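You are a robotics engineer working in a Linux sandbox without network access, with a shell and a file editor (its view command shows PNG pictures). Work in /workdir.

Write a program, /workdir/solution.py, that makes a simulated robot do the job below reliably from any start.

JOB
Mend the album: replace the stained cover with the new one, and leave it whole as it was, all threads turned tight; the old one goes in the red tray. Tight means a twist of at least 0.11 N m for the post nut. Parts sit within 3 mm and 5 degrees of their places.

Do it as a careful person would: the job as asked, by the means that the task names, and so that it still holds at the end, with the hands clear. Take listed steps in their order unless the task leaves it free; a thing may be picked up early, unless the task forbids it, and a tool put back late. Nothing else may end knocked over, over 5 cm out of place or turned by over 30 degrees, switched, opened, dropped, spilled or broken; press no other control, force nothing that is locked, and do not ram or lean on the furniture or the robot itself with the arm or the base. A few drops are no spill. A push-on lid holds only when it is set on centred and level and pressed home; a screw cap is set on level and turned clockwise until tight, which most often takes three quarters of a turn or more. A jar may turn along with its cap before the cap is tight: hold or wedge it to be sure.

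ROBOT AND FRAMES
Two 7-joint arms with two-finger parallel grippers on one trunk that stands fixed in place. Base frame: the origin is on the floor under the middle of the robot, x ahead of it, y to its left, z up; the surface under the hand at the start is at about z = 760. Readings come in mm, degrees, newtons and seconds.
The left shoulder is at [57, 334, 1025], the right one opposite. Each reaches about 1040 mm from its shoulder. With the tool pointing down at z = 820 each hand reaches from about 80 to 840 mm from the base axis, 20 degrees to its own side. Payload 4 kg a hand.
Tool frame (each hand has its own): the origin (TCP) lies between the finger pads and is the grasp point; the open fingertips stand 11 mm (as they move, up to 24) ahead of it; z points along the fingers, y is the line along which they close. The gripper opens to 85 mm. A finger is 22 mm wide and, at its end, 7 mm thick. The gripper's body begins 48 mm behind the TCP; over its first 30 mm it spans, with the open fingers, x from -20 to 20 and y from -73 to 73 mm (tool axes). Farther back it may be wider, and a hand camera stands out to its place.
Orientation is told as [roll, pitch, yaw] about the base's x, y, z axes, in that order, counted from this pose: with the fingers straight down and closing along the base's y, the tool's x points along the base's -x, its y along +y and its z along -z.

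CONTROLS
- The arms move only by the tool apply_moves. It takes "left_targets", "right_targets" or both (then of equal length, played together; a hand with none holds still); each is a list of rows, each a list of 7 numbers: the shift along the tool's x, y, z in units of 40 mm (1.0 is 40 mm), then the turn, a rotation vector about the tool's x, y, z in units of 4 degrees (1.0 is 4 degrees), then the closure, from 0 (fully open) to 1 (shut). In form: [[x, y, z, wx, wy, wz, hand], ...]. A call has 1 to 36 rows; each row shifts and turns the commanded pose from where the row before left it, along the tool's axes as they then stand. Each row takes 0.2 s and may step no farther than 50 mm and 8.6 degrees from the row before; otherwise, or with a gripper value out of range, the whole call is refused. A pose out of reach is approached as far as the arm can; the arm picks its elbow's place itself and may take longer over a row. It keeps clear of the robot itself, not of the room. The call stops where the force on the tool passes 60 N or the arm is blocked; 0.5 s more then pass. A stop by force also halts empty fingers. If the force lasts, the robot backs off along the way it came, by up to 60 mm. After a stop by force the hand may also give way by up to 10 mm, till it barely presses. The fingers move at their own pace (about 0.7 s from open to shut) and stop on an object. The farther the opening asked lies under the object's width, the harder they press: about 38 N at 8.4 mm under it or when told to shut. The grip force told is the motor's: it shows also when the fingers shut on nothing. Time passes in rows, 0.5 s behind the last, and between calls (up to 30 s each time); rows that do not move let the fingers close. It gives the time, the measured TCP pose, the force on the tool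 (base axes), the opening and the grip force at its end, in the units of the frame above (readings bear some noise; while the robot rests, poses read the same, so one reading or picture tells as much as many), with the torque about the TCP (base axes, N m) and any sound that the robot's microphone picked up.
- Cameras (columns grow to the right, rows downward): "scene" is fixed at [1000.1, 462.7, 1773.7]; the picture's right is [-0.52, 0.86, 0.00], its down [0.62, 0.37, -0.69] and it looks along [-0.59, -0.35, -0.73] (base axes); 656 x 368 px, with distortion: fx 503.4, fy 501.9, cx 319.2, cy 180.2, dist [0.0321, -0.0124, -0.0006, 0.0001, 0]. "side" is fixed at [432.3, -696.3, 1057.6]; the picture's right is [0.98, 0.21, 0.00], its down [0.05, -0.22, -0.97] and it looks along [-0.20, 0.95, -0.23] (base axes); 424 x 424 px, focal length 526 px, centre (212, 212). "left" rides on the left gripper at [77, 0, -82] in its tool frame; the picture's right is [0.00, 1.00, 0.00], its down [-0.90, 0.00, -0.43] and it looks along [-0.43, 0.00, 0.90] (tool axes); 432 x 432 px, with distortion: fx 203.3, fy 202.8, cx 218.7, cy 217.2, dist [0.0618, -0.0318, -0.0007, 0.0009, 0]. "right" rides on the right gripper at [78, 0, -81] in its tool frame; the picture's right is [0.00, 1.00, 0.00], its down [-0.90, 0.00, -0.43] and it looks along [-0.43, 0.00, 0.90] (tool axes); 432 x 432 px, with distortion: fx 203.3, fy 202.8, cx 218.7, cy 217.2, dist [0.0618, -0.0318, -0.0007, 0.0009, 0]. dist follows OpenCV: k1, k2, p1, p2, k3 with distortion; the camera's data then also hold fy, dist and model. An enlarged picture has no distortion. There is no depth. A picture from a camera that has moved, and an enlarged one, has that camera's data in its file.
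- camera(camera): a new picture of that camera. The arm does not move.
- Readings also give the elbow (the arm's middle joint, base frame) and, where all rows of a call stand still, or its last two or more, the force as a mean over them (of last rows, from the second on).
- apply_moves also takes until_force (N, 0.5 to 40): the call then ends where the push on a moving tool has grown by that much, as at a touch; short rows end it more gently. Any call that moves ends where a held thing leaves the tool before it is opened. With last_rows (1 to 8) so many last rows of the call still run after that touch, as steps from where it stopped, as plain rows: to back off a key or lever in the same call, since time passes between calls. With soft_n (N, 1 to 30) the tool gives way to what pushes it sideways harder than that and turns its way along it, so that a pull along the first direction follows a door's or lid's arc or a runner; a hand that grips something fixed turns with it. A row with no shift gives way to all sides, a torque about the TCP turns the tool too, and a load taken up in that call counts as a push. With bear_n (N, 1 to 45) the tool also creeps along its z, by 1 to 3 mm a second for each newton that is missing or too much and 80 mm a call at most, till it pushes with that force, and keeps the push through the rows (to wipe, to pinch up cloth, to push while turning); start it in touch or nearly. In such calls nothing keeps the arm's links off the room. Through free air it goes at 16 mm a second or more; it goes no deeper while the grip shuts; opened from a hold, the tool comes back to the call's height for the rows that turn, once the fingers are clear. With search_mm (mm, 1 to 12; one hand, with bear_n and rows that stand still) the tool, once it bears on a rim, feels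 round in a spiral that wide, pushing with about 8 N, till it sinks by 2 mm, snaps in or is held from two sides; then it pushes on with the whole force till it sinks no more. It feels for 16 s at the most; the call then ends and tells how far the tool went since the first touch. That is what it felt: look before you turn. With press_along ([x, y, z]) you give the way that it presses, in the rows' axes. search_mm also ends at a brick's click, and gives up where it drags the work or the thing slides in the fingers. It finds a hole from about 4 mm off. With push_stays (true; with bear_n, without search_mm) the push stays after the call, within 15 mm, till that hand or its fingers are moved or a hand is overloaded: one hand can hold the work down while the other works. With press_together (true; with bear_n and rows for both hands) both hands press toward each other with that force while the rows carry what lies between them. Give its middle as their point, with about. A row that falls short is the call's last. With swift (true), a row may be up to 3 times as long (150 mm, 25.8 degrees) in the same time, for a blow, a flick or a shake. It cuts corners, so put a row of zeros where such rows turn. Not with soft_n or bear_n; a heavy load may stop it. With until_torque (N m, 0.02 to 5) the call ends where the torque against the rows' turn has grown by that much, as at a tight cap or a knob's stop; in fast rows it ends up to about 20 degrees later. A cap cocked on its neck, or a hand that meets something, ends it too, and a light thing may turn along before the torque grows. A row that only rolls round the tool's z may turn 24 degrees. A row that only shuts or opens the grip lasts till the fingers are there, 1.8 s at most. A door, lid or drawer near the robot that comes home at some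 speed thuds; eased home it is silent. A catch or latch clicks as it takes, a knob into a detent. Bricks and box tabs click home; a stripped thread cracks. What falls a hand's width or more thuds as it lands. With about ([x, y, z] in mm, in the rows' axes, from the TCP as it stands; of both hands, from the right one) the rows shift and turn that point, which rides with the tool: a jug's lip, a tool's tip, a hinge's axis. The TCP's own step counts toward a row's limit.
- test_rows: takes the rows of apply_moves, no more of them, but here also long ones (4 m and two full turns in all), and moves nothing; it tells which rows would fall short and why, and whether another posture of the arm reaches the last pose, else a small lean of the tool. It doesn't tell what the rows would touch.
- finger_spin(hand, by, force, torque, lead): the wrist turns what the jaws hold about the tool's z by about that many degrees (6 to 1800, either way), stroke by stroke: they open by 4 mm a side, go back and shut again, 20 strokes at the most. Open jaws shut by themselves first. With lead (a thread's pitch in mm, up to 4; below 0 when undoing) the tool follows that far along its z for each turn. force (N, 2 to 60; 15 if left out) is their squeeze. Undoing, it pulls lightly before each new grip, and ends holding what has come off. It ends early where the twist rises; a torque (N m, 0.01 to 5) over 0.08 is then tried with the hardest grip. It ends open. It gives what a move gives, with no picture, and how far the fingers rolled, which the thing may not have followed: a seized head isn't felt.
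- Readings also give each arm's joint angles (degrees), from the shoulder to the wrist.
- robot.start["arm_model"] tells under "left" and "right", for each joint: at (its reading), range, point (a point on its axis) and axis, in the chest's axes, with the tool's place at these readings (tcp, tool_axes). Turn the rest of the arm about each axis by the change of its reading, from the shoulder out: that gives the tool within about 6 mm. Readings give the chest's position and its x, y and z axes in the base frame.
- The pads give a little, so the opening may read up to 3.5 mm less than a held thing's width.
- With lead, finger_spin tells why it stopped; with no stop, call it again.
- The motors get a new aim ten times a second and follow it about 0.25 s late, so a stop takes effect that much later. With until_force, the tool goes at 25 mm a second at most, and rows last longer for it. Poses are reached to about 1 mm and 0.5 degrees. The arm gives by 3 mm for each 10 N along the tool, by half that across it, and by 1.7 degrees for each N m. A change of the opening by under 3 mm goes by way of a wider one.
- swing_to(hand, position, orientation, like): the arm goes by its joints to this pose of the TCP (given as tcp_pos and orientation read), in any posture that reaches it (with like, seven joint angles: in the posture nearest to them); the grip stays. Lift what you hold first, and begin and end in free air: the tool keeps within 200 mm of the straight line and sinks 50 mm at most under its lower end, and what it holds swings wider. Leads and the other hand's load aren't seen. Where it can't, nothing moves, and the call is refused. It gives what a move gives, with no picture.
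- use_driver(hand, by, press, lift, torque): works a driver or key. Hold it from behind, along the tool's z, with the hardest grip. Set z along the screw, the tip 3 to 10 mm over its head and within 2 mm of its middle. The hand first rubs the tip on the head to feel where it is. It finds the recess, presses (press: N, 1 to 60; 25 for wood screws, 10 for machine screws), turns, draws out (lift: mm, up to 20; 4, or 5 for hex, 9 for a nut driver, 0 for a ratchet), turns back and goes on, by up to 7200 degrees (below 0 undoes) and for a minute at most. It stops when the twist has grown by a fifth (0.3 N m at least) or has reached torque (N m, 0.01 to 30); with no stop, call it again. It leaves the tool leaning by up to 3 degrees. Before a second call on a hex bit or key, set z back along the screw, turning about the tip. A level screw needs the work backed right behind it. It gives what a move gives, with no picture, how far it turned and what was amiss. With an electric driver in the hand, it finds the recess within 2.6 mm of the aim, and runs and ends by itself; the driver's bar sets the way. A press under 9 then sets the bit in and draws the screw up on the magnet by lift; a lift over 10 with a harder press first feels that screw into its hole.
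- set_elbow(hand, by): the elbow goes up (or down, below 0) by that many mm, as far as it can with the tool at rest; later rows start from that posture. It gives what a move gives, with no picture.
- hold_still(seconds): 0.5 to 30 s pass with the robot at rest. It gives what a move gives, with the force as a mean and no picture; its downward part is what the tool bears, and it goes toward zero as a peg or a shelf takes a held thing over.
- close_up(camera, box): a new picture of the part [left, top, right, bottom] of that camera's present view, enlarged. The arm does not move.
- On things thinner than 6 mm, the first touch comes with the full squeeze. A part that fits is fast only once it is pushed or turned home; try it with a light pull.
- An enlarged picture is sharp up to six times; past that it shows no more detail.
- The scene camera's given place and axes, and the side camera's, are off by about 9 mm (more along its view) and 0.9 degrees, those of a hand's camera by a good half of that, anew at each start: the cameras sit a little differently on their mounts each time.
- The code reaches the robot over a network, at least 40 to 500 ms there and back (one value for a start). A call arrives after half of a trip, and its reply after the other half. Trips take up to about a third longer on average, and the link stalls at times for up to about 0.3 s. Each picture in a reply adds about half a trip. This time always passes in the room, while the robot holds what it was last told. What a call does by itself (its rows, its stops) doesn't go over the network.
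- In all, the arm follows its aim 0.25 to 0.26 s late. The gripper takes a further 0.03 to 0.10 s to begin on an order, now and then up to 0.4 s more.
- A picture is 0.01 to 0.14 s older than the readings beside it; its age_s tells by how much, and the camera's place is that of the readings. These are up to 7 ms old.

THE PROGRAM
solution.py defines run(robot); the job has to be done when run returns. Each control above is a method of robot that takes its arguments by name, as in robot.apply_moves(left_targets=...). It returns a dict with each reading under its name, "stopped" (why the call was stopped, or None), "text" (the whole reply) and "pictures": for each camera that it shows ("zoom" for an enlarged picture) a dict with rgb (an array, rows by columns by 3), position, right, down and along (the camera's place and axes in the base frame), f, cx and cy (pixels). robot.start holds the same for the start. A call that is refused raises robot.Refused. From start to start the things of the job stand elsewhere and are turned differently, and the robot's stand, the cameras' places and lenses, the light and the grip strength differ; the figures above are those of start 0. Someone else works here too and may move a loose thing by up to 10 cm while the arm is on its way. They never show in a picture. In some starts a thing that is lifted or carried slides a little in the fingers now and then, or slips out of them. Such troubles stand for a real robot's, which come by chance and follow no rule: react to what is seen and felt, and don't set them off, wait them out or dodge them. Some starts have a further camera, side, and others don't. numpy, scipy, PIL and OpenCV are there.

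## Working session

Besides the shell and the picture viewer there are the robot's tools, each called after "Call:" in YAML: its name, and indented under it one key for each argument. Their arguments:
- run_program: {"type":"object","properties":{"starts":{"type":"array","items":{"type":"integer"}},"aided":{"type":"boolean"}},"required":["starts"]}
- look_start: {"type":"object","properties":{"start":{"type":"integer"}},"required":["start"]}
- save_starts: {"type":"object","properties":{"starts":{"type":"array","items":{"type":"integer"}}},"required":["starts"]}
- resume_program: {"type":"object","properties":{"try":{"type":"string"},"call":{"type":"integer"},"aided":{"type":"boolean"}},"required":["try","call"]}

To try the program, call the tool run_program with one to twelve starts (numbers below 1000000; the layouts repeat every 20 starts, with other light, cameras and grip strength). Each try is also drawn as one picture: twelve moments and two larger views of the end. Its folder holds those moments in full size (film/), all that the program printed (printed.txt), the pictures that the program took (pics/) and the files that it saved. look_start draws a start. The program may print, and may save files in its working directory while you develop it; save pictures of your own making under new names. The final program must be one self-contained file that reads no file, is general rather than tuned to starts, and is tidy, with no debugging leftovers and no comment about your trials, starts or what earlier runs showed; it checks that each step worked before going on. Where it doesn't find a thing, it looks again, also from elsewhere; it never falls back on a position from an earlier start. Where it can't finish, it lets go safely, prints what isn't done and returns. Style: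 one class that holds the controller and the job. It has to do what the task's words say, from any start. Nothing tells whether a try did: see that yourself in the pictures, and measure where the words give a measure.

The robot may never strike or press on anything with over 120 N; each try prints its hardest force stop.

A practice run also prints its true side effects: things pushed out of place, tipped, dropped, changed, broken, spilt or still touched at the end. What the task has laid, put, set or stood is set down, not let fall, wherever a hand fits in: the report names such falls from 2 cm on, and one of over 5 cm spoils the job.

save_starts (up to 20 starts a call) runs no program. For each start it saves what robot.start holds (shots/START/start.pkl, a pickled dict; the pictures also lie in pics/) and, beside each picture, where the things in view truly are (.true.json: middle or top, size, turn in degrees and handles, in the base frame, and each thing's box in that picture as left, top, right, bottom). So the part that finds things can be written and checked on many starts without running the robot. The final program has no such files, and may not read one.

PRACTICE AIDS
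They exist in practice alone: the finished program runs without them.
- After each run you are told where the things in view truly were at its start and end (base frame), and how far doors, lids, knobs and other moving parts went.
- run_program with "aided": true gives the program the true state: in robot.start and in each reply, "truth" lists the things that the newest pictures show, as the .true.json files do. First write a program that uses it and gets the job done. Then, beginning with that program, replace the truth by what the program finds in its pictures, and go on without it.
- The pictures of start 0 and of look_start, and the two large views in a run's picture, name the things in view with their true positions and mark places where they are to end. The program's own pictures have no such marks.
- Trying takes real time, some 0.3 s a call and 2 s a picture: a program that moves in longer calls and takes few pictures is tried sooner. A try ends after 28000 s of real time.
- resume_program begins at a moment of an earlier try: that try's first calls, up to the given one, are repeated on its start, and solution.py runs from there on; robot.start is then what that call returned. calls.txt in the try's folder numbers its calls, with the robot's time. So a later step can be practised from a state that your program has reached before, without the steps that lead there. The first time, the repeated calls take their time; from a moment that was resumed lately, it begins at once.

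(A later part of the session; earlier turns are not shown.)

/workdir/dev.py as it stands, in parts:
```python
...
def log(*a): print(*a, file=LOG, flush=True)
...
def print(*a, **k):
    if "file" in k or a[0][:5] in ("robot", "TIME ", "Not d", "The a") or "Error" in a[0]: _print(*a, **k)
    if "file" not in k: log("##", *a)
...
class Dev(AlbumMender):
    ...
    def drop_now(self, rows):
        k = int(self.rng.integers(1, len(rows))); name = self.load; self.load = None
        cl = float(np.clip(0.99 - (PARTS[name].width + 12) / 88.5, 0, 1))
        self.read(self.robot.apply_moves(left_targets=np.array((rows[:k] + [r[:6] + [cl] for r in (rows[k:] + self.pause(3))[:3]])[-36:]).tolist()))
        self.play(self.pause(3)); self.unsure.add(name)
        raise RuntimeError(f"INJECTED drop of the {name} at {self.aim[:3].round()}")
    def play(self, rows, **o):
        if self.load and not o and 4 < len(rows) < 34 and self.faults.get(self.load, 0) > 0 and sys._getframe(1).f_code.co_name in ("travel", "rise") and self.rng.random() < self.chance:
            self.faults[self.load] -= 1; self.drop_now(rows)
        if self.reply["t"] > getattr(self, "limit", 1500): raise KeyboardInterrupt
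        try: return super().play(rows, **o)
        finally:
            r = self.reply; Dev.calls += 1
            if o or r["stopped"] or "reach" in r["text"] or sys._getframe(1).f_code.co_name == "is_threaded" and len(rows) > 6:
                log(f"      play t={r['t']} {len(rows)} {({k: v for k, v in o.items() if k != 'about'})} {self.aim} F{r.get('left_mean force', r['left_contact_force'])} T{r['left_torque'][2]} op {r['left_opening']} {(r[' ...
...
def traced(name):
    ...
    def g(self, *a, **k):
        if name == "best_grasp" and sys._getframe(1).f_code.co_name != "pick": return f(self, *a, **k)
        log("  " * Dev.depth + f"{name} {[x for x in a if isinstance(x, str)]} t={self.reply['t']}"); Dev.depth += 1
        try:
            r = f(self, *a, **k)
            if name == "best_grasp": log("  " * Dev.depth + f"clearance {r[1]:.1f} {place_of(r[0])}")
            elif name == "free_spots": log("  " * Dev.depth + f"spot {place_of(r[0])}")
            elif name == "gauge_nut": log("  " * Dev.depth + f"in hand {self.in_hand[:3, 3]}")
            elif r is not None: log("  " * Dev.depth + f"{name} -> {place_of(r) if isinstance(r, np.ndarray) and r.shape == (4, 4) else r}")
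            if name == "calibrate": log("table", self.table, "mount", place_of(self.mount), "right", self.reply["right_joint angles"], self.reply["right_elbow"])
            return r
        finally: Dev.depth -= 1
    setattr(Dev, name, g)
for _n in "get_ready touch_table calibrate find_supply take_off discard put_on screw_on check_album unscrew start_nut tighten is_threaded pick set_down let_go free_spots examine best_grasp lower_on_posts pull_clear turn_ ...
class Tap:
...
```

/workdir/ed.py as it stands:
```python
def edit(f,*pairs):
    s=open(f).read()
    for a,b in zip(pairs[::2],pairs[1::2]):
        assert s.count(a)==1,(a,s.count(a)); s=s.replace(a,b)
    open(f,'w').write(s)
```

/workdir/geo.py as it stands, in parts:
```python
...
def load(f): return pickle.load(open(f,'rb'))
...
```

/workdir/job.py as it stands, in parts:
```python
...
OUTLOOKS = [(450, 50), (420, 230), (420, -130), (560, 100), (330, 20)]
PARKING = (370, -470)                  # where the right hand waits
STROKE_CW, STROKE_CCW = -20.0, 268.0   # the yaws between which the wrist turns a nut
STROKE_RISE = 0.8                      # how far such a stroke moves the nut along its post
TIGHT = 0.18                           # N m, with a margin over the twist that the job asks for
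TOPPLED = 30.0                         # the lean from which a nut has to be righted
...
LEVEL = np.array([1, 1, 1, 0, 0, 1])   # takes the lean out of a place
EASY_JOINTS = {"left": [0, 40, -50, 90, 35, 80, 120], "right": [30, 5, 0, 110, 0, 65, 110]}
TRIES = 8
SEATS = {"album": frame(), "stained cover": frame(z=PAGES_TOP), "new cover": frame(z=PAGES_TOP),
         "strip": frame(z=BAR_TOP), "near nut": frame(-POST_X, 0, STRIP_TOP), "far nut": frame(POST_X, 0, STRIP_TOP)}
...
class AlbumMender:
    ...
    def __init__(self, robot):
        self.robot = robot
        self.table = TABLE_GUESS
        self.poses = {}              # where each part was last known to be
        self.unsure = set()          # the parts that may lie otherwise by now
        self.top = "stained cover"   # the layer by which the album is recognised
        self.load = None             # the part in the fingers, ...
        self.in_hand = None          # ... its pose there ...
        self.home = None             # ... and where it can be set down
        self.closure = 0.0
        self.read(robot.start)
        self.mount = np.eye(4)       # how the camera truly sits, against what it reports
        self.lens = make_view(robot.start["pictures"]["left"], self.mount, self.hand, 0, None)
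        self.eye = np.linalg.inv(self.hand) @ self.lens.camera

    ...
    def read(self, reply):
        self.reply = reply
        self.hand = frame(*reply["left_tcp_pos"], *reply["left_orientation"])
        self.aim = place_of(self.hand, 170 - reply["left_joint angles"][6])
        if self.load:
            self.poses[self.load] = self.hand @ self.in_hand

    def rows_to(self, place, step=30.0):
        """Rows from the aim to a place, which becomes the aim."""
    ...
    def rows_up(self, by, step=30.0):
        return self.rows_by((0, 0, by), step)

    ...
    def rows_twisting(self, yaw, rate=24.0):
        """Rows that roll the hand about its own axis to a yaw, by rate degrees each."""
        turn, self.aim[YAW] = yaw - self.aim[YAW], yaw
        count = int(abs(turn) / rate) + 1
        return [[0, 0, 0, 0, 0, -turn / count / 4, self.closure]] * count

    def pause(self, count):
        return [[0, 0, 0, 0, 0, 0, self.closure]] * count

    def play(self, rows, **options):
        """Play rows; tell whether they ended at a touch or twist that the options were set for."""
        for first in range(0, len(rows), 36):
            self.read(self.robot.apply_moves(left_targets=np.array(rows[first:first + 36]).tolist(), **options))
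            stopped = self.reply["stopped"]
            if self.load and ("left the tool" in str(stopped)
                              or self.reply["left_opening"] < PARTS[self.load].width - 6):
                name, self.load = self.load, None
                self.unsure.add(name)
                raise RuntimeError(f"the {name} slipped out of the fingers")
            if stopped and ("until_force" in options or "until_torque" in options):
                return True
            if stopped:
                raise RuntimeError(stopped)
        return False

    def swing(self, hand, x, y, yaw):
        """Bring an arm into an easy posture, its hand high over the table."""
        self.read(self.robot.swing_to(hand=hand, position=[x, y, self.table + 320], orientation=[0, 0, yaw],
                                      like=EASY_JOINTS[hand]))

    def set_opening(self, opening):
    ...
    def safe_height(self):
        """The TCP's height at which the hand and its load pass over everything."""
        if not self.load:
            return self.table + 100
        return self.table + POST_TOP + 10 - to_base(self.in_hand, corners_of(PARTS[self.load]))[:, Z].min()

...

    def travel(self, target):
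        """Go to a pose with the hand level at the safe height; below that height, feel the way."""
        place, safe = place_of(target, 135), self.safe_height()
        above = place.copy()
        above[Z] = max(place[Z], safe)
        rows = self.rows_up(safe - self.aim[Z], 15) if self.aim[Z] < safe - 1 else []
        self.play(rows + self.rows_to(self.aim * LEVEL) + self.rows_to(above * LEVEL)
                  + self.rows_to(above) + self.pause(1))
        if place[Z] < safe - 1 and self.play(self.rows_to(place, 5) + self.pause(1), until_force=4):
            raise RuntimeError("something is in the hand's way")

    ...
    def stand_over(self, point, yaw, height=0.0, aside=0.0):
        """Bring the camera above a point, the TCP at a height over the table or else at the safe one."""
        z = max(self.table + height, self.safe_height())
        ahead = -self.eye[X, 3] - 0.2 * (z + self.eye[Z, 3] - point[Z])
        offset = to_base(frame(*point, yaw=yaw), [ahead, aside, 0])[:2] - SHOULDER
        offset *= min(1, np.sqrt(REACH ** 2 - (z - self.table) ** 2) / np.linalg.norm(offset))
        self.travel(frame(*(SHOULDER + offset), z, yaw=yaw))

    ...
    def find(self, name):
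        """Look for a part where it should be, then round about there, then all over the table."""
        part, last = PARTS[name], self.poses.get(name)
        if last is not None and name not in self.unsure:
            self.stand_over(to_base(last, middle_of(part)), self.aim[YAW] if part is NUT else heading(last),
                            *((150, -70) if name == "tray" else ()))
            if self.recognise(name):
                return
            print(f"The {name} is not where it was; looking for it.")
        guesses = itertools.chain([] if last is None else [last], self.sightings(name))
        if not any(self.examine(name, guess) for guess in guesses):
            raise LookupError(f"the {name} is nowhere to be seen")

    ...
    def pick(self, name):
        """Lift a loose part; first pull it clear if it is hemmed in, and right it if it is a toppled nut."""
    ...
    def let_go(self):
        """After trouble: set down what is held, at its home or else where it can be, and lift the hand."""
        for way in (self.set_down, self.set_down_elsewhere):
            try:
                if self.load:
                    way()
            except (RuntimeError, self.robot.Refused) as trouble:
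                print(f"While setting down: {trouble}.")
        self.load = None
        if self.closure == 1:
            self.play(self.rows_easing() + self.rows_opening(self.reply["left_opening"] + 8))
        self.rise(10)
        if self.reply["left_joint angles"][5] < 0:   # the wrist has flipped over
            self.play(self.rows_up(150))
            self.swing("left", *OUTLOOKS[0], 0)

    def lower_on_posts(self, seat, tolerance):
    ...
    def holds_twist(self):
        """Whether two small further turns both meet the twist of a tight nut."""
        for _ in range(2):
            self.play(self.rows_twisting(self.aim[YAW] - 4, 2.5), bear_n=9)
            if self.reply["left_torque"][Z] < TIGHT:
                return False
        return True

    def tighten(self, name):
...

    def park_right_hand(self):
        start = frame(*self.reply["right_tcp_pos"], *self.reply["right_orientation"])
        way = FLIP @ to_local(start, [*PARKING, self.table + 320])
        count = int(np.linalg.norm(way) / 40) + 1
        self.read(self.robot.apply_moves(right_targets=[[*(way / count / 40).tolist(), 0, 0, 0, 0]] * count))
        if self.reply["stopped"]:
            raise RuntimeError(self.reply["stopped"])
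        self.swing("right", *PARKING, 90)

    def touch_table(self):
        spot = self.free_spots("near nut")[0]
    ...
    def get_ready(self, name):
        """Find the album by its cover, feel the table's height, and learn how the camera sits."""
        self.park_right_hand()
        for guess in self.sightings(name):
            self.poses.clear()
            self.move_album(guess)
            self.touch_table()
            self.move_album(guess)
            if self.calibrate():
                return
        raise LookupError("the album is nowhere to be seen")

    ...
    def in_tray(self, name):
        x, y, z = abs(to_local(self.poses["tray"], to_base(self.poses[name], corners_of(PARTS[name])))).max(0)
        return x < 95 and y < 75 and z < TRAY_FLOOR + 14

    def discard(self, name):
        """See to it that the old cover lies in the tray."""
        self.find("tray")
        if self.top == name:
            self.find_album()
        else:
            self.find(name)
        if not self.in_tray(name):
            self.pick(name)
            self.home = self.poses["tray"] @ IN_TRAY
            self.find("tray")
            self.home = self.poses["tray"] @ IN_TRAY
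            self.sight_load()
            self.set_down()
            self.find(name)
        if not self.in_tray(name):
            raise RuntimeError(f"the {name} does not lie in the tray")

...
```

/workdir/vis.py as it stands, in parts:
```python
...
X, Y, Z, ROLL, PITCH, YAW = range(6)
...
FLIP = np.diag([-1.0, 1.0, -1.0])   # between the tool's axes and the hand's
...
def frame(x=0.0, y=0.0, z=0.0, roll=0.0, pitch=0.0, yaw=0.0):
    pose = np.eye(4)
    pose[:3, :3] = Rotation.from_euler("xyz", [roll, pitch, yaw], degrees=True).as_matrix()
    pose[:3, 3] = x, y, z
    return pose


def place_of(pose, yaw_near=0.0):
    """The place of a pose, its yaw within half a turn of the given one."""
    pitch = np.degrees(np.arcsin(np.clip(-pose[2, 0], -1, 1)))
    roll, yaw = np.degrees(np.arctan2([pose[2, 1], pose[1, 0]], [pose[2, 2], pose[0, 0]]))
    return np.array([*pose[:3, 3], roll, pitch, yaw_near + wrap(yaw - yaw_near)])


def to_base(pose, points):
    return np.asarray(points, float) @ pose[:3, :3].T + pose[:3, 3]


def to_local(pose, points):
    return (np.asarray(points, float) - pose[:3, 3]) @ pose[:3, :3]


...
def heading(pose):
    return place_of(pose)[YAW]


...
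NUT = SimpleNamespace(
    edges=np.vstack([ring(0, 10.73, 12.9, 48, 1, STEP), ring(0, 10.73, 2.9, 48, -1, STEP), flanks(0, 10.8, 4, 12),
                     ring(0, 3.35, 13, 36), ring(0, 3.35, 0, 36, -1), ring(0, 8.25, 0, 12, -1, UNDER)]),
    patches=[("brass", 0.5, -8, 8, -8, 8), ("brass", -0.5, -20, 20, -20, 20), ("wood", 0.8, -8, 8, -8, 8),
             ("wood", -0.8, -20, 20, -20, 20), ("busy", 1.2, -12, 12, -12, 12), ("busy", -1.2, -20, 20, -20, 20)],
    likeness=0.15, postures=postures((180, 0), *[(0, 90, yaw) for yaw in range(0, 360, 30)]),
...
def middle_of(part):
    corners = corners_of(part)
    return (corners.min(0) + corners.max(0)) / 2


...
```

```bash
cd /workdir && cat > fk.py <<'E'
import pickle,numpy as np,glob
from scipy.spatial.transform import Rotation as R
from scipy.optimize import least_squares
np.set_printoptions(precision=1,suppress=True,linewidth=200)
S=pickle.load(open('shots/0/start.pkl','rb'))
def fk(side,q):
    m=S['arm_model'][side]
    T=np.eye(4); pts=[]
    for ax,p,at,a in zip(m['axis'],m['point'],m['at'],q):
        ax=np.array(ax,float); p=np.array(p,float)
        pts.append(T[:3,:3]@p+T[:3,3])
        M=np.eye(4); M[:3,:3]=R.from_rotvec(ax/np.linalg.norm(ax)*np.radians(a-at)).as_matrix(); M[:3,3]=p-M[:3,:3]@p
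        T=T@M
    c=np.array(S['chest position'])
    return T[:3,:3]@m['tcp']+T[:3,3]+c, T[:3,:3]@np.array(m['tool_axes']).T, np.array(pts)+c
def ik(side,pos,yaw,q0):
    Rt=R.from_euler('z',yaw,degrees=True).as_matrix()@np.diag([-1.,1,-1])
    def f(q):
        p,r,_=fk(side,q); return np.r_[p-pos,300*R.from_matrix(r@Rt.T).as_rotvec(),0.02*(q-q0)]
    q=least_squares(f,np.array(q0,float)).x; return q,fk(side,q)[2][3]
if __name__=='__main__':
    print(fk('right',[34.2,46.1,119.1,97.4,-40.8,105,-8.1]))
    for pos in ([370,-470,1080],[300,-560,1080]):
      for yaw in (0,-45,90):
        for q0 in ([-25,15,0,90,0,75,180],[-50,20,-50,90,20,80,140]):
            print(pos,yaw,*ik('right',np.array(pos),yaw,q0))
    print(fk('left',[0,40,-50,90,35,80,120])[0::2], *ik('left',np.array([450,50,1080]),0,[0,40,-50,90,35,80,120]), *ik('left',np.array([450,50,1080]),0,[-35,25,0,80,0,80,120]))
    print(S['left_joint angles'],S['left_elbow'])
E
python fk.py; grep -h layout runs/022*/log.txt | head -3; python - <<'E'
import pickle,glob
for f in sorted(glob.glob('/workdir/shots/*/start.pkl'),key=lambda s:int(s.split('/')[-2]))[:20]:
    s=pickle.load(open(f,'rb')); print(s['left_tcp_pos'],s['left_joint angles'],s['left_elbow'])
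E
```

```text
(array([ 370.2, -470.8, 1080.2]), array([[-0., -1.,  0.],
       [-1.,  0.,  0.],
       [-0., -0., -1.]]), array([[  59.8, -330.1,  896.4],
       [  62.8, -334.6, 1024.8],
       [ 191.8, -254.6, 1170.7],
       [ 322.1, -169.8, 1312.5],
       [ 355. , -369.6, 1362.4],
       [ 369.4, -471. , 1389.7],
       [ 369.9, -470.8, 1222.3]]))
[370, -470, 1080] 0 [-26.1   4.2  -1.7  95.8   0.1  79.9 204.3] [  85.2 -348.6 1444.4]
[370, -470, 1080] 0 [-72.3   8.9 -55.2  94.6   7.4  80.4 196.2] [  70.3 -390.  1441.3]
[370, -470, 1080] -45 [-24.    4.2   0.5  95.9  -0.   79.9 159.5] [  85.6 -347.6 1444.4]
[370, -470, 1080] -45 [-64.7   7.3 -45.5  94.7   5.3  80.1 153.6] [  74.2 -377.7 1442.7]
[370, -470, 1080] 90 [-30.4   4.4  -6.5  95.7   0.5  79.9 293.9] [  84.2 -350.7 1444.4]
[370, -470, 1080] 90 [ -77.6   47.6 -112.5   94.4   44.5  103.3  238.7] [ 111.9 -632.6 1313. ]
[300, -560, 1080] 0 [-36.8   2.9   7.7  97.2  -0.4  79.8 224.5] [  74.5 -347.9 1445. ]
[300, -560, 1080] 0 [-79.9   5.3 -39.3  96.    3.4  79.9 220.2] [  59.1 -365.4 1444.2]
[300, -560, 1080] -45 [-35.3   2.9   9.2  97.3  -0.5  79.8 179.6] [  74.9 -347.5 1445. ]
[300, -560, 1080] -45 [-76.1   4.9 -34.9  96.1   2.8  79.9 175.8] [  61.2 -362.9 1444.3]
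[300, -560, 1080] 90 [-39.8   3.    4.4  97.2  -0.2  79.8 314.3] [  73.6 -348.7 1445. ]
[300, -560, 1080] 90 [ -92.    55.4 -121.6   95.7   49.1  111.9  248. ] [  32.8 -672.8 1267.9]
(array([445.9, 163.6, 924. ]), array([[  59.8,  329.9,  896.4],
       [  59.8,  335.3, 1024.8],
       [ 195.1,  341.7, 1186. ],
       [ 326.5,  337.5, 1350.2],
       [ 425.4,  173.7, 1267.3],
       [ 477.5,   92.6, 1223.5],
       [ 460.3,  131. , 1061.5]])) [  5.3  33.1 -57.3  69.3  27.4  91.2 122.8] [ 284.9  317.4 1380.1] [ 18.7  26.  -28.4  69.9  12.   87.  134.8] [ 233.6  277.6 1404.4]
[-39.1, 26.3, -68.4, 87.9, 24.6, 82.4, 149.5] [196.7, 452.9, 1403.4]
layout 15 [474.9, 263.8, 1042.7]
layout 5 [495.0, 224.2, 1027.6]
layout 9 [435.4, 147.4, 1051.7]
[461.2, 288.0, 1056.5] [-39.1, 26.3, -68.4, 87.9, 24.6, 82.4, 149.5] [196.7, 452.9, 1403.4]
[468.8, 274.9, 1073.8] [-8.6, 15.4, -21.5, 84.5, 5.7, 81.1, 166.9] [168.1, 353.1, 1431.3]
[433.0, 328.6, 1089.5] [-53.7, 34.7, -93.6, 87.8, 34.8, 93.8, 142.0] [187.0, 527.0, 1372.4]
[443.0, 123.2, 1043.7] [6.0, 21.0, -32.1, 84.5, 11.2, 77.7, 141.2] [207.0, 321.3, 1419.3]
[488.5, 393.0, 1058.2] [31.3, 23.6, 60.0, 85.1, -20.5, 83.1, -150.9] [212.9, 246.6, 1408.8]
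[494.2, 225.5, 1014.0] [-9.0, 24.0, -33.2, 86.4, 13.3, 73.5, 154.3] [223.2, 363.5, 1410.9]
[546.8, 392.9, 1003.1] [29.6, 38.4, 68.0, 81.2, -35.5, 83.6, -142.3] [295.8, 206.9, 1350.7]
[471.5, 413.5, 1061.9] [23.4, 18.5, 48.9, 86.9, -14.0, 80.9, -153.7] [190.9, 280.1, 1422.9]
[505.0, 371.4, 1097.3] [35.3, 27.4, 68.4, 76.3, -25.4, 92.5, -150.6] [227.0, 220.2, 1396.2]
[442.4, 125.9, 1065.2] [6.3, 19.9, -31.2, 81.7, 10.3, 81.2, 142.4] [201.2, 320.5, 1422.8]
[524.8, 280.9, 1019.1] [-32.4, 41.6, -74.2, 80.9, 39.8, 86.6, 140.3] [288.3, 488.8, 1340.6]
[471.9, 269.8, 1104.3] [-33.0, 25.6, -65.9, 78.0, 23.3, 90.8, 149.7] [203.0, 432.3, 1403.3]
[488.9, 387.7, 1028.6] [18.6, 19.9, 37.3, 89.0, -12.3, 75.3, -159.8] [200.4, 288.8, 1419.1]
[522.3, 346.8, 1002.5] [30.5, 28.4, 51.4, 86.8, -22.6, 75.6, -156.8] [241.0, 233.7, 1389.9]
[415.2, 197.4, 1110.9] [-9.9, 12.0, -38.2, 83.7, 7.4, 86.8, 152.0] [139.2, 352.9, 1438.2]
[482.8, 249.6, 1041.9] [-8.8, 19.6, -27.3, 85.8, 9.1, 76.8, 160.7] [195.9, 356.2, 1421.3]
[486.1, 243.1, 1041.0] [-4.1, 19.5, -21.9, 85.2, 7.3, 76.7, 161.7] [197.8, 346.2, 1420.1]
[508.2, 193.1, 1008.3] [-14.8, 33.0, -53.5, 82.4, 26.6, 77.9, 140.2] [274.1, 397.5, 1378.3]
[505.6, 198.5, 1048.1] [-5.2, 25.4, -34.0, 78.1, 14.0, 80.7, 151.5] [236.2, 355.2, 1407.4]
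[486.2, 242.3, 1061.4] [-17.7, 22.9, -43.9, 81.7, 15.8, 81.8, 153.9] [210.7, 384.8, 1412.8]
```

View /workdir/runs/022_start111/film.png

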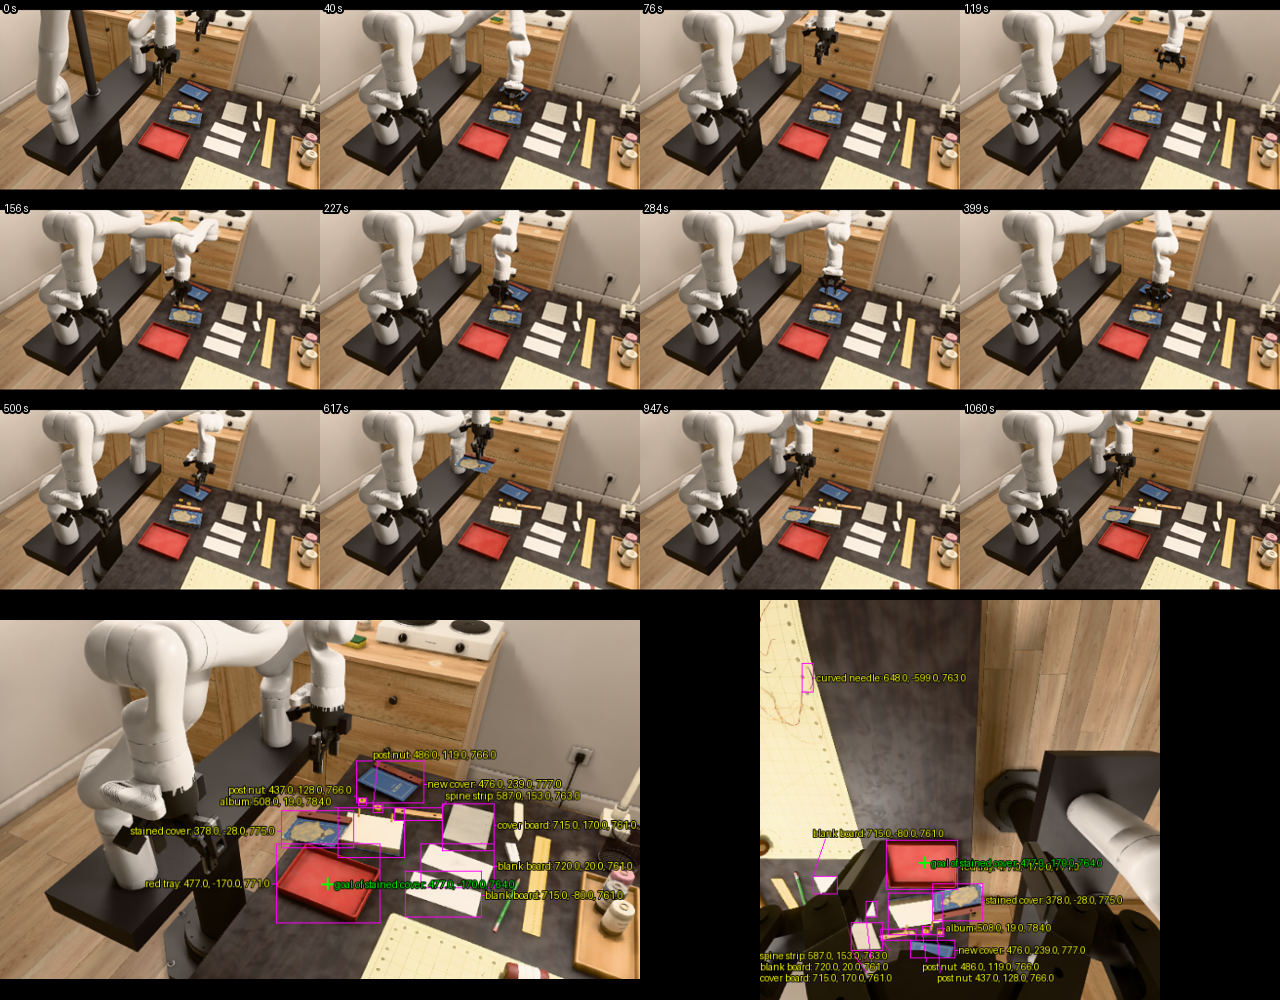

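```bash
cd /workdir && for s in 108 110 115 117 118; do grep -n -B1 REACH runs/022_start$s/log.txt | sed -E "s/ +/ /g; s/ moved \[[^]]*\]//" | cut -c1-140; echo; done; head -3 runs/022_start111/log.txt;  grep -n REACH runs/022_start111/log.txt | head -3 | sed -E "s/ +/ /g" | cut -c1-140
```

```text
15-examine ['tray'] t=70.8
16: play t=75.7 14 {} [ 425.6 -106.3 982.5 0.1 -0. -0.4] F[0.2, -0.2, -0.3] T-0.01 op 82.4 REACH
17: play t=77.4 6 {} [ 426. -106.2 983.2 0. 0. -0.4] F[-1.1, 0.8, 1.2] T0.0 op 82.4 REACH
18: play t=79.1 15 {} [ 426. -106.2 983.2 0. 0. -0.4] F[0.3, 0.6, 0.6] T-0.01 op 82.4 REACH
19: play t=80.9 15 {} [ 426. -106.2 983.2 0. 0. -0.4] F[0.1, 0.0, 0.2] T0.02 op 82.4 REACH

15-examine ['tray'] t=62.2
16: play t=66.2 15 {} [ 439.4 -128.8 972.2 0.3 -0.1 -0.2] F[0.4, -0.8, 0.1] T-0.04 op 83.3 REACH
17: play t=73.9 14 {} [ 391.7 -174.2 910.8 -0.1 0.1 65.8] F[0.1, 0.1, 0.1] T-0.01 op 83.3 REACH

15-examine ['tray'] t=73.6
16: play t=77.7 14 {} [ 426. -104.9 982.2 0.2 -0. 0.2] F[-0.3, -0.2, 0.7] T-0.01 op 82.4 REACH
17: play t=78.8 6 {} [ 425.2 -104.9 978.5 0.1 -0. 0.2] F[-0.3, 0.7, 0.2] T0.01 op 82.4 REACH
18: play t=79.8 14 {} [ 425.2 -104.9 978.6 0.1 -0. 0.3] F[0.7, -0.7, -0.3] T-0.01 op 82.4 REACH

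15-examine ['tray'] t=65.3
16: play t=70.0 15 {} [ 438.1 -124.1 975.5 0.1 -0. 0.2] F[0.0, 0.5, -0.8] T0.0 op 82.7 REACH
17: play t=78.4 15 {} [ 396.7 -171.7 913.1 -0.3 0.1 60.8] F[0.7, -0.1, 0.5] T0.02 op 82.7 REACH

15-examine ['tray'] t=75.2
16: play t=80.1 15 {} [ 425. -105.2 994.3 0.3 0.5 0.1] F[-0.4, 0.2, 0.9] T0.03 op 83.3 REACH
17: play t=82.0 7 {} [ 424.8 -104.5 994.2 0.3 0.5 0.1] F[-0.1, 0.9, 0.7] T-0.02 op 83.3 REACH
18: play t=84.0 14 {} [ 424.8 -104.5 994.3 0.3 0.4 0.1] F[-0.1, 0.9, 0.1] T-0.02 op 83.3 REACH
19: play t=85.8 14 {} [ 424.8 -104.5 994.3 0.3 0.4 0.1] F[1.0, 0.0, -0.3] T0.02 op 83.3 REACH

layout 0 [455.7, 296.1, 1077.9]
get_ready ['stained cover'] t=0.0
  touch_table [] t=21.7
9: play t=51.4 7 {} [549.4 53. 908.7 -0.2 0.1 10.2] F[0.1, -0.8, 0.3] T-0.02 op 83.1 REACH
10: play t=57.6 14 {} [497.2 39. 930.1 0.5 0.2 140.1] F[-0.7, 0.0, 0.0] T0.01 op 83.1 REACH
18: play t=72.3 14 {} [ 452.6 48.9 1078.1 -0.2 -0.2 0.4] F[0.3, 1.0, 0.8] T0.0 op 83.1 REACH
```

```bash
cd /workdir && ./lg 022_start112 165 252 | grep -v settle
```

```text
put_on [strip] t=701.3
 fit v[68] strip q=1.00 [462.3 -206.2 760.1 15. ] err [0.3 -0.2 0.1] yaw 0.0
 pick [strip] t=707.2
 best_grasp [strip] t=707.2
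 clearance 4.0 [462.3 -206.2 785.3 15. ]
 play t=714.9 13 {uforce: 4} [462. -208.6 804. 0.2 -0.1 15. ] F[0.6, 0.0, 0.0] T0.01 op 26.0 
 fit v[69] strip q=1.00 [462.2 -206.2 760.2 15. ] err [0.2 -0.2 0.2] yaw 0.0
 play t=719.3 6 {uforce: 2.5} [463. -206.1 786.2 0.1 -0.1 15. ] F[-1.4, 0.6, -0.9] T0.0 op 26.0 
 play t=725.5 15 {} [491.2 -89.4 842.8 -0.2 -0.2 9.8] F[1.3, 2.5, -0.6] T0.01 op 0.0 e tool; the commanded pose is now the measured one 
## Trouble: the strip slipped out of the fingers.
let_go [] t=725.5
put_on [strip] t=728.5
 examine [strip] t=728.5
 fit v[70, 71, 72, 73] strip q=1.00 [487.6 -110.9 767.2 12.4] err [0.6 0.1 0.2] yaw 0.4
 examine -> True
 pick [strip] t=742.1
 best_grasp [strip] t=742.1
 clearance 4.0 [502.2 -107.7 792.4 12.4]
 play t=757.2 12 {uforce: 4} [502. -107.5 810. 0.1 0.1 12.2] F[0.3, 0.1, -0.4] T0.03 op 25.8 
 fit v[74] strip q=0.88 [487.1 -111. 767.1 12.4] err [0.1 0. 0.1] yaw 0.4
 play t=764.9 6 {uforce: 2.5} [502.6 -107.9 792.4 0.1 0.1 12.2] F[0.5, -0.1, 0.3] T0.05 op 25.8 
## Trouble: INJECTED drop of the strip at [504. -108. 825.].
let_go [] t=770.0
put_on [strip] t=773.4
 examine [strip] t=773.4
 fit v[75, 76, 77, 78] strip q=1.00 [488.6 -109.4 767. 12.2] err [0.6 0.6 0. ] yaw 0.2
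 examine -> True
 pick [strip] t=787.5
 best_grasp [strip] t=787.5
 clearance 4.0 [488.6 -109.4 792.2 12.2]
 play t=804.1 11 {uforce: 4} [487.5 -107.8 810.6 -0. 0.4 12.3] F[-0.5, -0.2, 0.6] T-0.01 op 26.2 
 fit v[79] strip q=0.86 [488.3 -109.4 766.9 12.2] err [0.3 0.6 -0.1] yaw 0.2
 play t=808.6 6 {uforce: 2.5} [488.3 -109.9 792.2 -0.3 -0. 12.3] F[-0.3, 0.4, -0.3] T0.03 op 26.2 
 play t=814.4 12 {} [506.8 -38. 841.5 -0.2 -0.2 8.4] F[3.1, 1.5, -0.1] T-0.02 op 0.0 e tool; the commanded pose is now the measured one 
## Trouble: the strip slipped out of the fingers.
let_go [] t=814.4
put_on [strip] t=817.3
 examine [strip] t=817.3
 fit v[80, 81, 82, 83] strip q=0.89 [502.1 -63.1 769.4 10.7 -0.7 9.2] err [0.1 0.4 -1.6] yaw 0.2 tilt 29 lean 11
 examine -> True
 pick [strip] t=832.1
 best_grasp [strip] t=832.1
 clearance 1.4 [458.1 -75. 793.6 10.7 -0.7 9.2]
 play t=847.9 12 {uforce: 4} [458.2 -79.3 808.7 10.7 -0.7 9.2] F[-0.3, 0.8, 0.4] T0.0 op 22.5 
 fit v[84] strip q=0.77 [501.9 -63.7 771.3 10.7 -0.7 9.1] err [-0. -0.3 0.2] yaw 0.1 tilt 29 lean 11
 play t=852.5 6 {uforce: 2.5} [457.5 -74.5 796.3 10.7 -0.7 9.2] F[-0.2, -0.6, 0.2] T-0.01 op 22.5 
## Trouble: the fingers have not caught the strip.
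let_go [] t=854.2
put_on [strip] t=858.2
 examine [strip] t=858.2
 fit v[85, 86, 87, 88] strip q=1.00 [506.1 -77.9 766.9 1.2] err [0.1 0.1 -0.1] yaw 0.2
 examine -> True
 pick [strip] t=873.0
 best_grasp [strip] t=873.0
 clearance 4.0 [506.1 -77.9 792.1 1.2]
 play t=890.0 11 {uforce: 4} [508.3 -78.1 811.3 0.1 0.2 1.1] F[-0.5, -0.3, 0.4] T0.01 op 25.6 
 fit v[89] strip q=0.98 [505.9 -77.9 766.9 1.3] err [-0.1 0.1 -0.1] yaw 0.3
 play t=894.6 6 {uforce: 2.5} [504.5 -77. 792.3 0.1 0.2 1.1] F[-0.6, -0.1, -0.8] T0.02 op 25.6 
 fit v[90] new cover q=0.86 [496.4 182.1 781.9 -0.8] err [-0.2 0.1 0.4] yaw 0.2
 fit v[91] posts q=0.85 [496.7 181.8 759.9 -0.8] 
 lower_on_posts [] t=901.7
 fit v[92] strip q=0.73 [493.9 182.6 816.8 -0.3 -2.2 -0.6] err [-0.2 0.6 -1.2] yaw 0.4 lean 2
 play t=914.7 11 {uforce: 2.5} [497.3 181.4 820.3 0.1 2.4 -0.8] F[0.9, 1.2, -0.8] T-0.02 op 18.0 
 play t=916.6 5 {bear_n: 3.5} [497.3 181.4 819.2 0.2 2.1 -0.8] F[-0.99, 0.25, 2.49] T0.02 op 18.0 
 lower_on_posts -> True
 fit v[93] strip q=0.80 [497.9 181.8 792.8 0.2 -0.1 -0.6] err [-0.1 0.8 -0.2] yaw 0.4
 fit v[94] posts q=0.59 [497.2 181.8 759.9 -0.8] 
screw_on [near nut] t=921.6
 fit v[95] new cover q=0.79 [496.7 181.9 781.6 -0.8] err [0.2 -0.1 0.1] yaw 0.2
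 fit v[96] near nut q=1.00 [517.1 233.9 761.6 0. -0.2 75. ] err [0.1 -0.1 2.1] yaw 126.0
 pick [near nut] t=929.7
 best_grasp [near nut] t=929.7
 clearance 4.0 [517.1 233.8 789.6 0. -0.2 75. ]
 play t=938.9 12 {uforce: 4} [516.3 236.1 807.4 0.1 0.2 75.2] F[1.1, -0.2, -0.4] T0.03 op 28.7 
 fit v[97] near nut q=0.97 [517. 232.9 761.6 0. -0.2 75. ] err [0. -1.1 2.1] yaw 126.0
 play t=943.8 7 {uforce: 2.5} [517.8 231.9 789.9 0.1 -0.3 75.1] F[-0.1, 0.0, -0.1] T-0.02 op 28.7 
 start_nut [near nut] t=948.0
 play t=951.3 13 {} [544. 140.7 846.8 -0. -0.2 1.1] F[0.92, -0.38, 0.27] T0.0 op 0.0 e tool; the commanded pose is now the measured one 
## Trouble: the near nut slipped out of the fingers.
let_go [] t=951.3
screw_on [near nut] t=954.2
```

```bash
cd /workdir && cp job.py job_022.py && cp vis.py vis_022.py && python - <<'E'
from ed import edit
edit('job.py',
'''PARKING = (370, -470)                  # where the right hand waits
''','',
'''TIGHT = 0.18                           # N m, with a margin over the twist that the job asks for''',
'''TIGHT = 0.14                           # N m, with a margin over the twist that the job asks for''',
'''EASY_JOINTS = {"left": [0, 40, -50, 90, 35, 80, 120], "right": [30, 5, 0, 110, 0, 65, 110]}
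''','''# Where each hand waits (x, y, yaw), and the joint angles that put its elbow outward there.
STANCES = {"left": ((450, 150, 0), [-10, 25, -50, 80, 20, 85, 135]),
           "right": ((340, -520, -90), [-60, 5, -30, 95, 3, 80, 120])}
''',
'''        self.unsure = set()          # the parts that may lie otherwise by now
''','''        self.unsure = set()          # the parts that may lie otherwise by now
        self.fallen = set()          # the parts that have slipped out of the fingers
''',
'''                self.unsure.add(name)
                raise RuntimeError(f"the {name} slipped''','''                self.unsure.add(name)
                self.fallen.add(name)
                raise RuntimeError(f"the {name} slipped''',
'''    def swing(self, hand, x, y, yaw):
        """Bring an arm into an easy posture, its hand high over the table."""
        self.read(self.robot.swing_to(hand=hand, position=[x, y, self.table + 320], orientation=[0, 0, yaw],
                                      like=EASY_JOINTS[hand]))
''','''    def swing(self, hand):
        """Bring an arm into its stance, the hand high over the table."""
        (x, y, yaw), joints = STANCES[hand]
        self.read(self.robot.swing_to(hand=hand, position=[x, y, self.table + 320], orientation=[0, 0, yaw],
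                                      like=joints))
''',
'''    def travel(self, target):
        """Go to a pose with the hand level at the safe height; below that height, feel the way."""
        place, safe = place_of(target, 135), self.safe_height()
        above = place.copy()
        above[Z] = max(place[Z], safe)
        rows = self.rows_up(safe - self.aim[Z], 15) if self.aim[Z] < safe - 1 else []
        self.play(rows + self.rows_to(self.aim * LEVEL) + self.rows_to(above * LEVEL)
                  + self.rows_to(above) + self.pause(1))
        if place[Z]''','''    def fly(self, place):
        """Go to a place with the hand level and high enough; tell whether the arm got there unbent."""
        rise = self.safe_height() - self.aim[Z]
        self.play((self.rows_up(rise, 15) if rise > 1 else []) + self.rows_to(self.aim * LEVEL)
                  + self.rows_to(place * LEVEL) + self.rows_to(place) + self.pause(1))
        return abs(self.aim - place).max() < 12 and self.reply["left_joint angles"][WRIST_BEND] > 0

    def travel(self, target):
        """Go to a pose, from a fresh stance if the arm is cramped; below the safe height, feel the way."""
        place, safe = place_of(target, 135), self.safe_height()
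        above = place.copy()
        above[Z] = max(place[Z], safe)
        if not self.fly(above):
            self.play(self.rows_up(max(self.table + 250 - self.aim[Z], 0)))
            self.swing("left")
            self.fly(above)
        if place[Z]''',
'''        self.rise(10)
        if self.reply["left_joint angles"][5] < 0:   # the wrist has flipped over
            self.play(self.rows_up(150))
            self.swing("left", *OUTLOOKS[0], 0)
''','''        self.rise(10)
''',
'''TRIES = 8
''','''WRIST_BEND, WRIST_ROLL = 5, 6          # among the joint angles
TRIES = 8
''',
'''170 - reply["left_joint angles"][6])''','''170 - reply["left_joint angles"][WRIST_ROLL])''',
'''            self.stand_over(to_base(last, middle_of(part)), self.aim[YAW] if part is NUT else heading(last),
                            *((150, -70) if name == "tray" else ()))
''','''            middle = to_base(last, middle_of(part))
            if name == "tray":   # from beside it, so that a cover in the hand does not hide it
                self.stand_over(middle, heading(last) + 180, 150, -110)
            else:
                self.stand_over(middle, self.aim[YAW] if part is NUT else heading(last))
''',
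'''        """Whether two small further turns both meet the twist of a tight nut."""
        for _ in range(2):
            self.play(self.rows_twisting(self.aim[YAW] - 4, 2.5), bear_n=9)
            if self.reply["left_torque"][Z] < TIGHT:
                return False
        return True
''','''        """Whether two small further turns meet the twist of a tight nut."""
        twists = []
        for _ in range(2):
            self.play(self.rows_twisting(self.aim[YAW] - 4, 2.5), bear_n=9)
            twists.append(self.reply["left_torque"][Z])
        return np.mean(twists) >= TIGHT
''',
'''    def park_right_hand(self):
        start = frame(*self.reply["right_tcp_pos"], *self.reply["right_orientation"])
        way = FLIP @ to_local(start, [*PARKING, self.table + 320])
        count = int(np.linalg.norm(way) / 40) + 1
        self.read(self.robot.apply_moves(right_targets=[[*(way / count / 40).tolist(), 0, 0, 0, 0]] * count))
        if self.reply["stopped"]:
            raise RuntimeError(self.reply["stopped"])
        self.swing("right", *PARKING, 90)

''','',
'''        self.park_right_hand()
''','''        self.swing("right")
        self.swing("left")
''',
'''        if not self.in_tray(name):
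            self.pick(name)
''','''        if name in self.fallen or not self.in_tray(name):
            self.fallen.discard(name)
            self.pick(name)
''')
edit('dev.py','''self.play(self.pause(3)); self.unsure.add(name)''','''self.play(self.pause(3)); self.unsure.add(name); self.fallen.add(name)''',
'''in ("travel", "rise")''','''in ("fly", "rise")''',
'''pull_clear turn_over gauge_nut way_out"''','''pull_clear turn_over gauge_nut way_out swing"''',
'''            if name == "calibrate":''','''            if name == "swing": log("   joints", self.reply[a[0] + "_joint angles"], self.reply[a[0] + "_elbow"], self.reply["stopped"])
            if name == "calibrate":''')
E
cat > x4.py <<'E'
def experiment(m, k):
    print("robot start", m.reply["left_joint angles"], m.reply["right_joint angles"])
    for h in ("right", "left"):
        m.swing(h); print("robot", h, m.reply["t"], m.reply[h + "_joint angles"], m.reply[h + "_elbow"], m.reply["stopped"])
    out = []
    for x, y, z, yaw in [(420, -130, 1080, 0), (400, -290, 910, 0), (330, -200, 910, 90), (500, -130, 910, 180), (480, -190, 850, 0), (620, 100, 850, 268), (300, 0, 850, -20), (400, -100, 850, 268), (330, 20, 1080, 0), (450, 400, 850, 0)]:
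        ok = m.fly(np.array([x, y, z, 0, 0, yaw], float)); out.append((int(ok), np.round(m.reply["left_elbow"][:2]).astype(int).tolist()))
    print("robot", out)
E
cat vis.py job.py dev.py x4.py > solution.py
```

```text
(no output)
```

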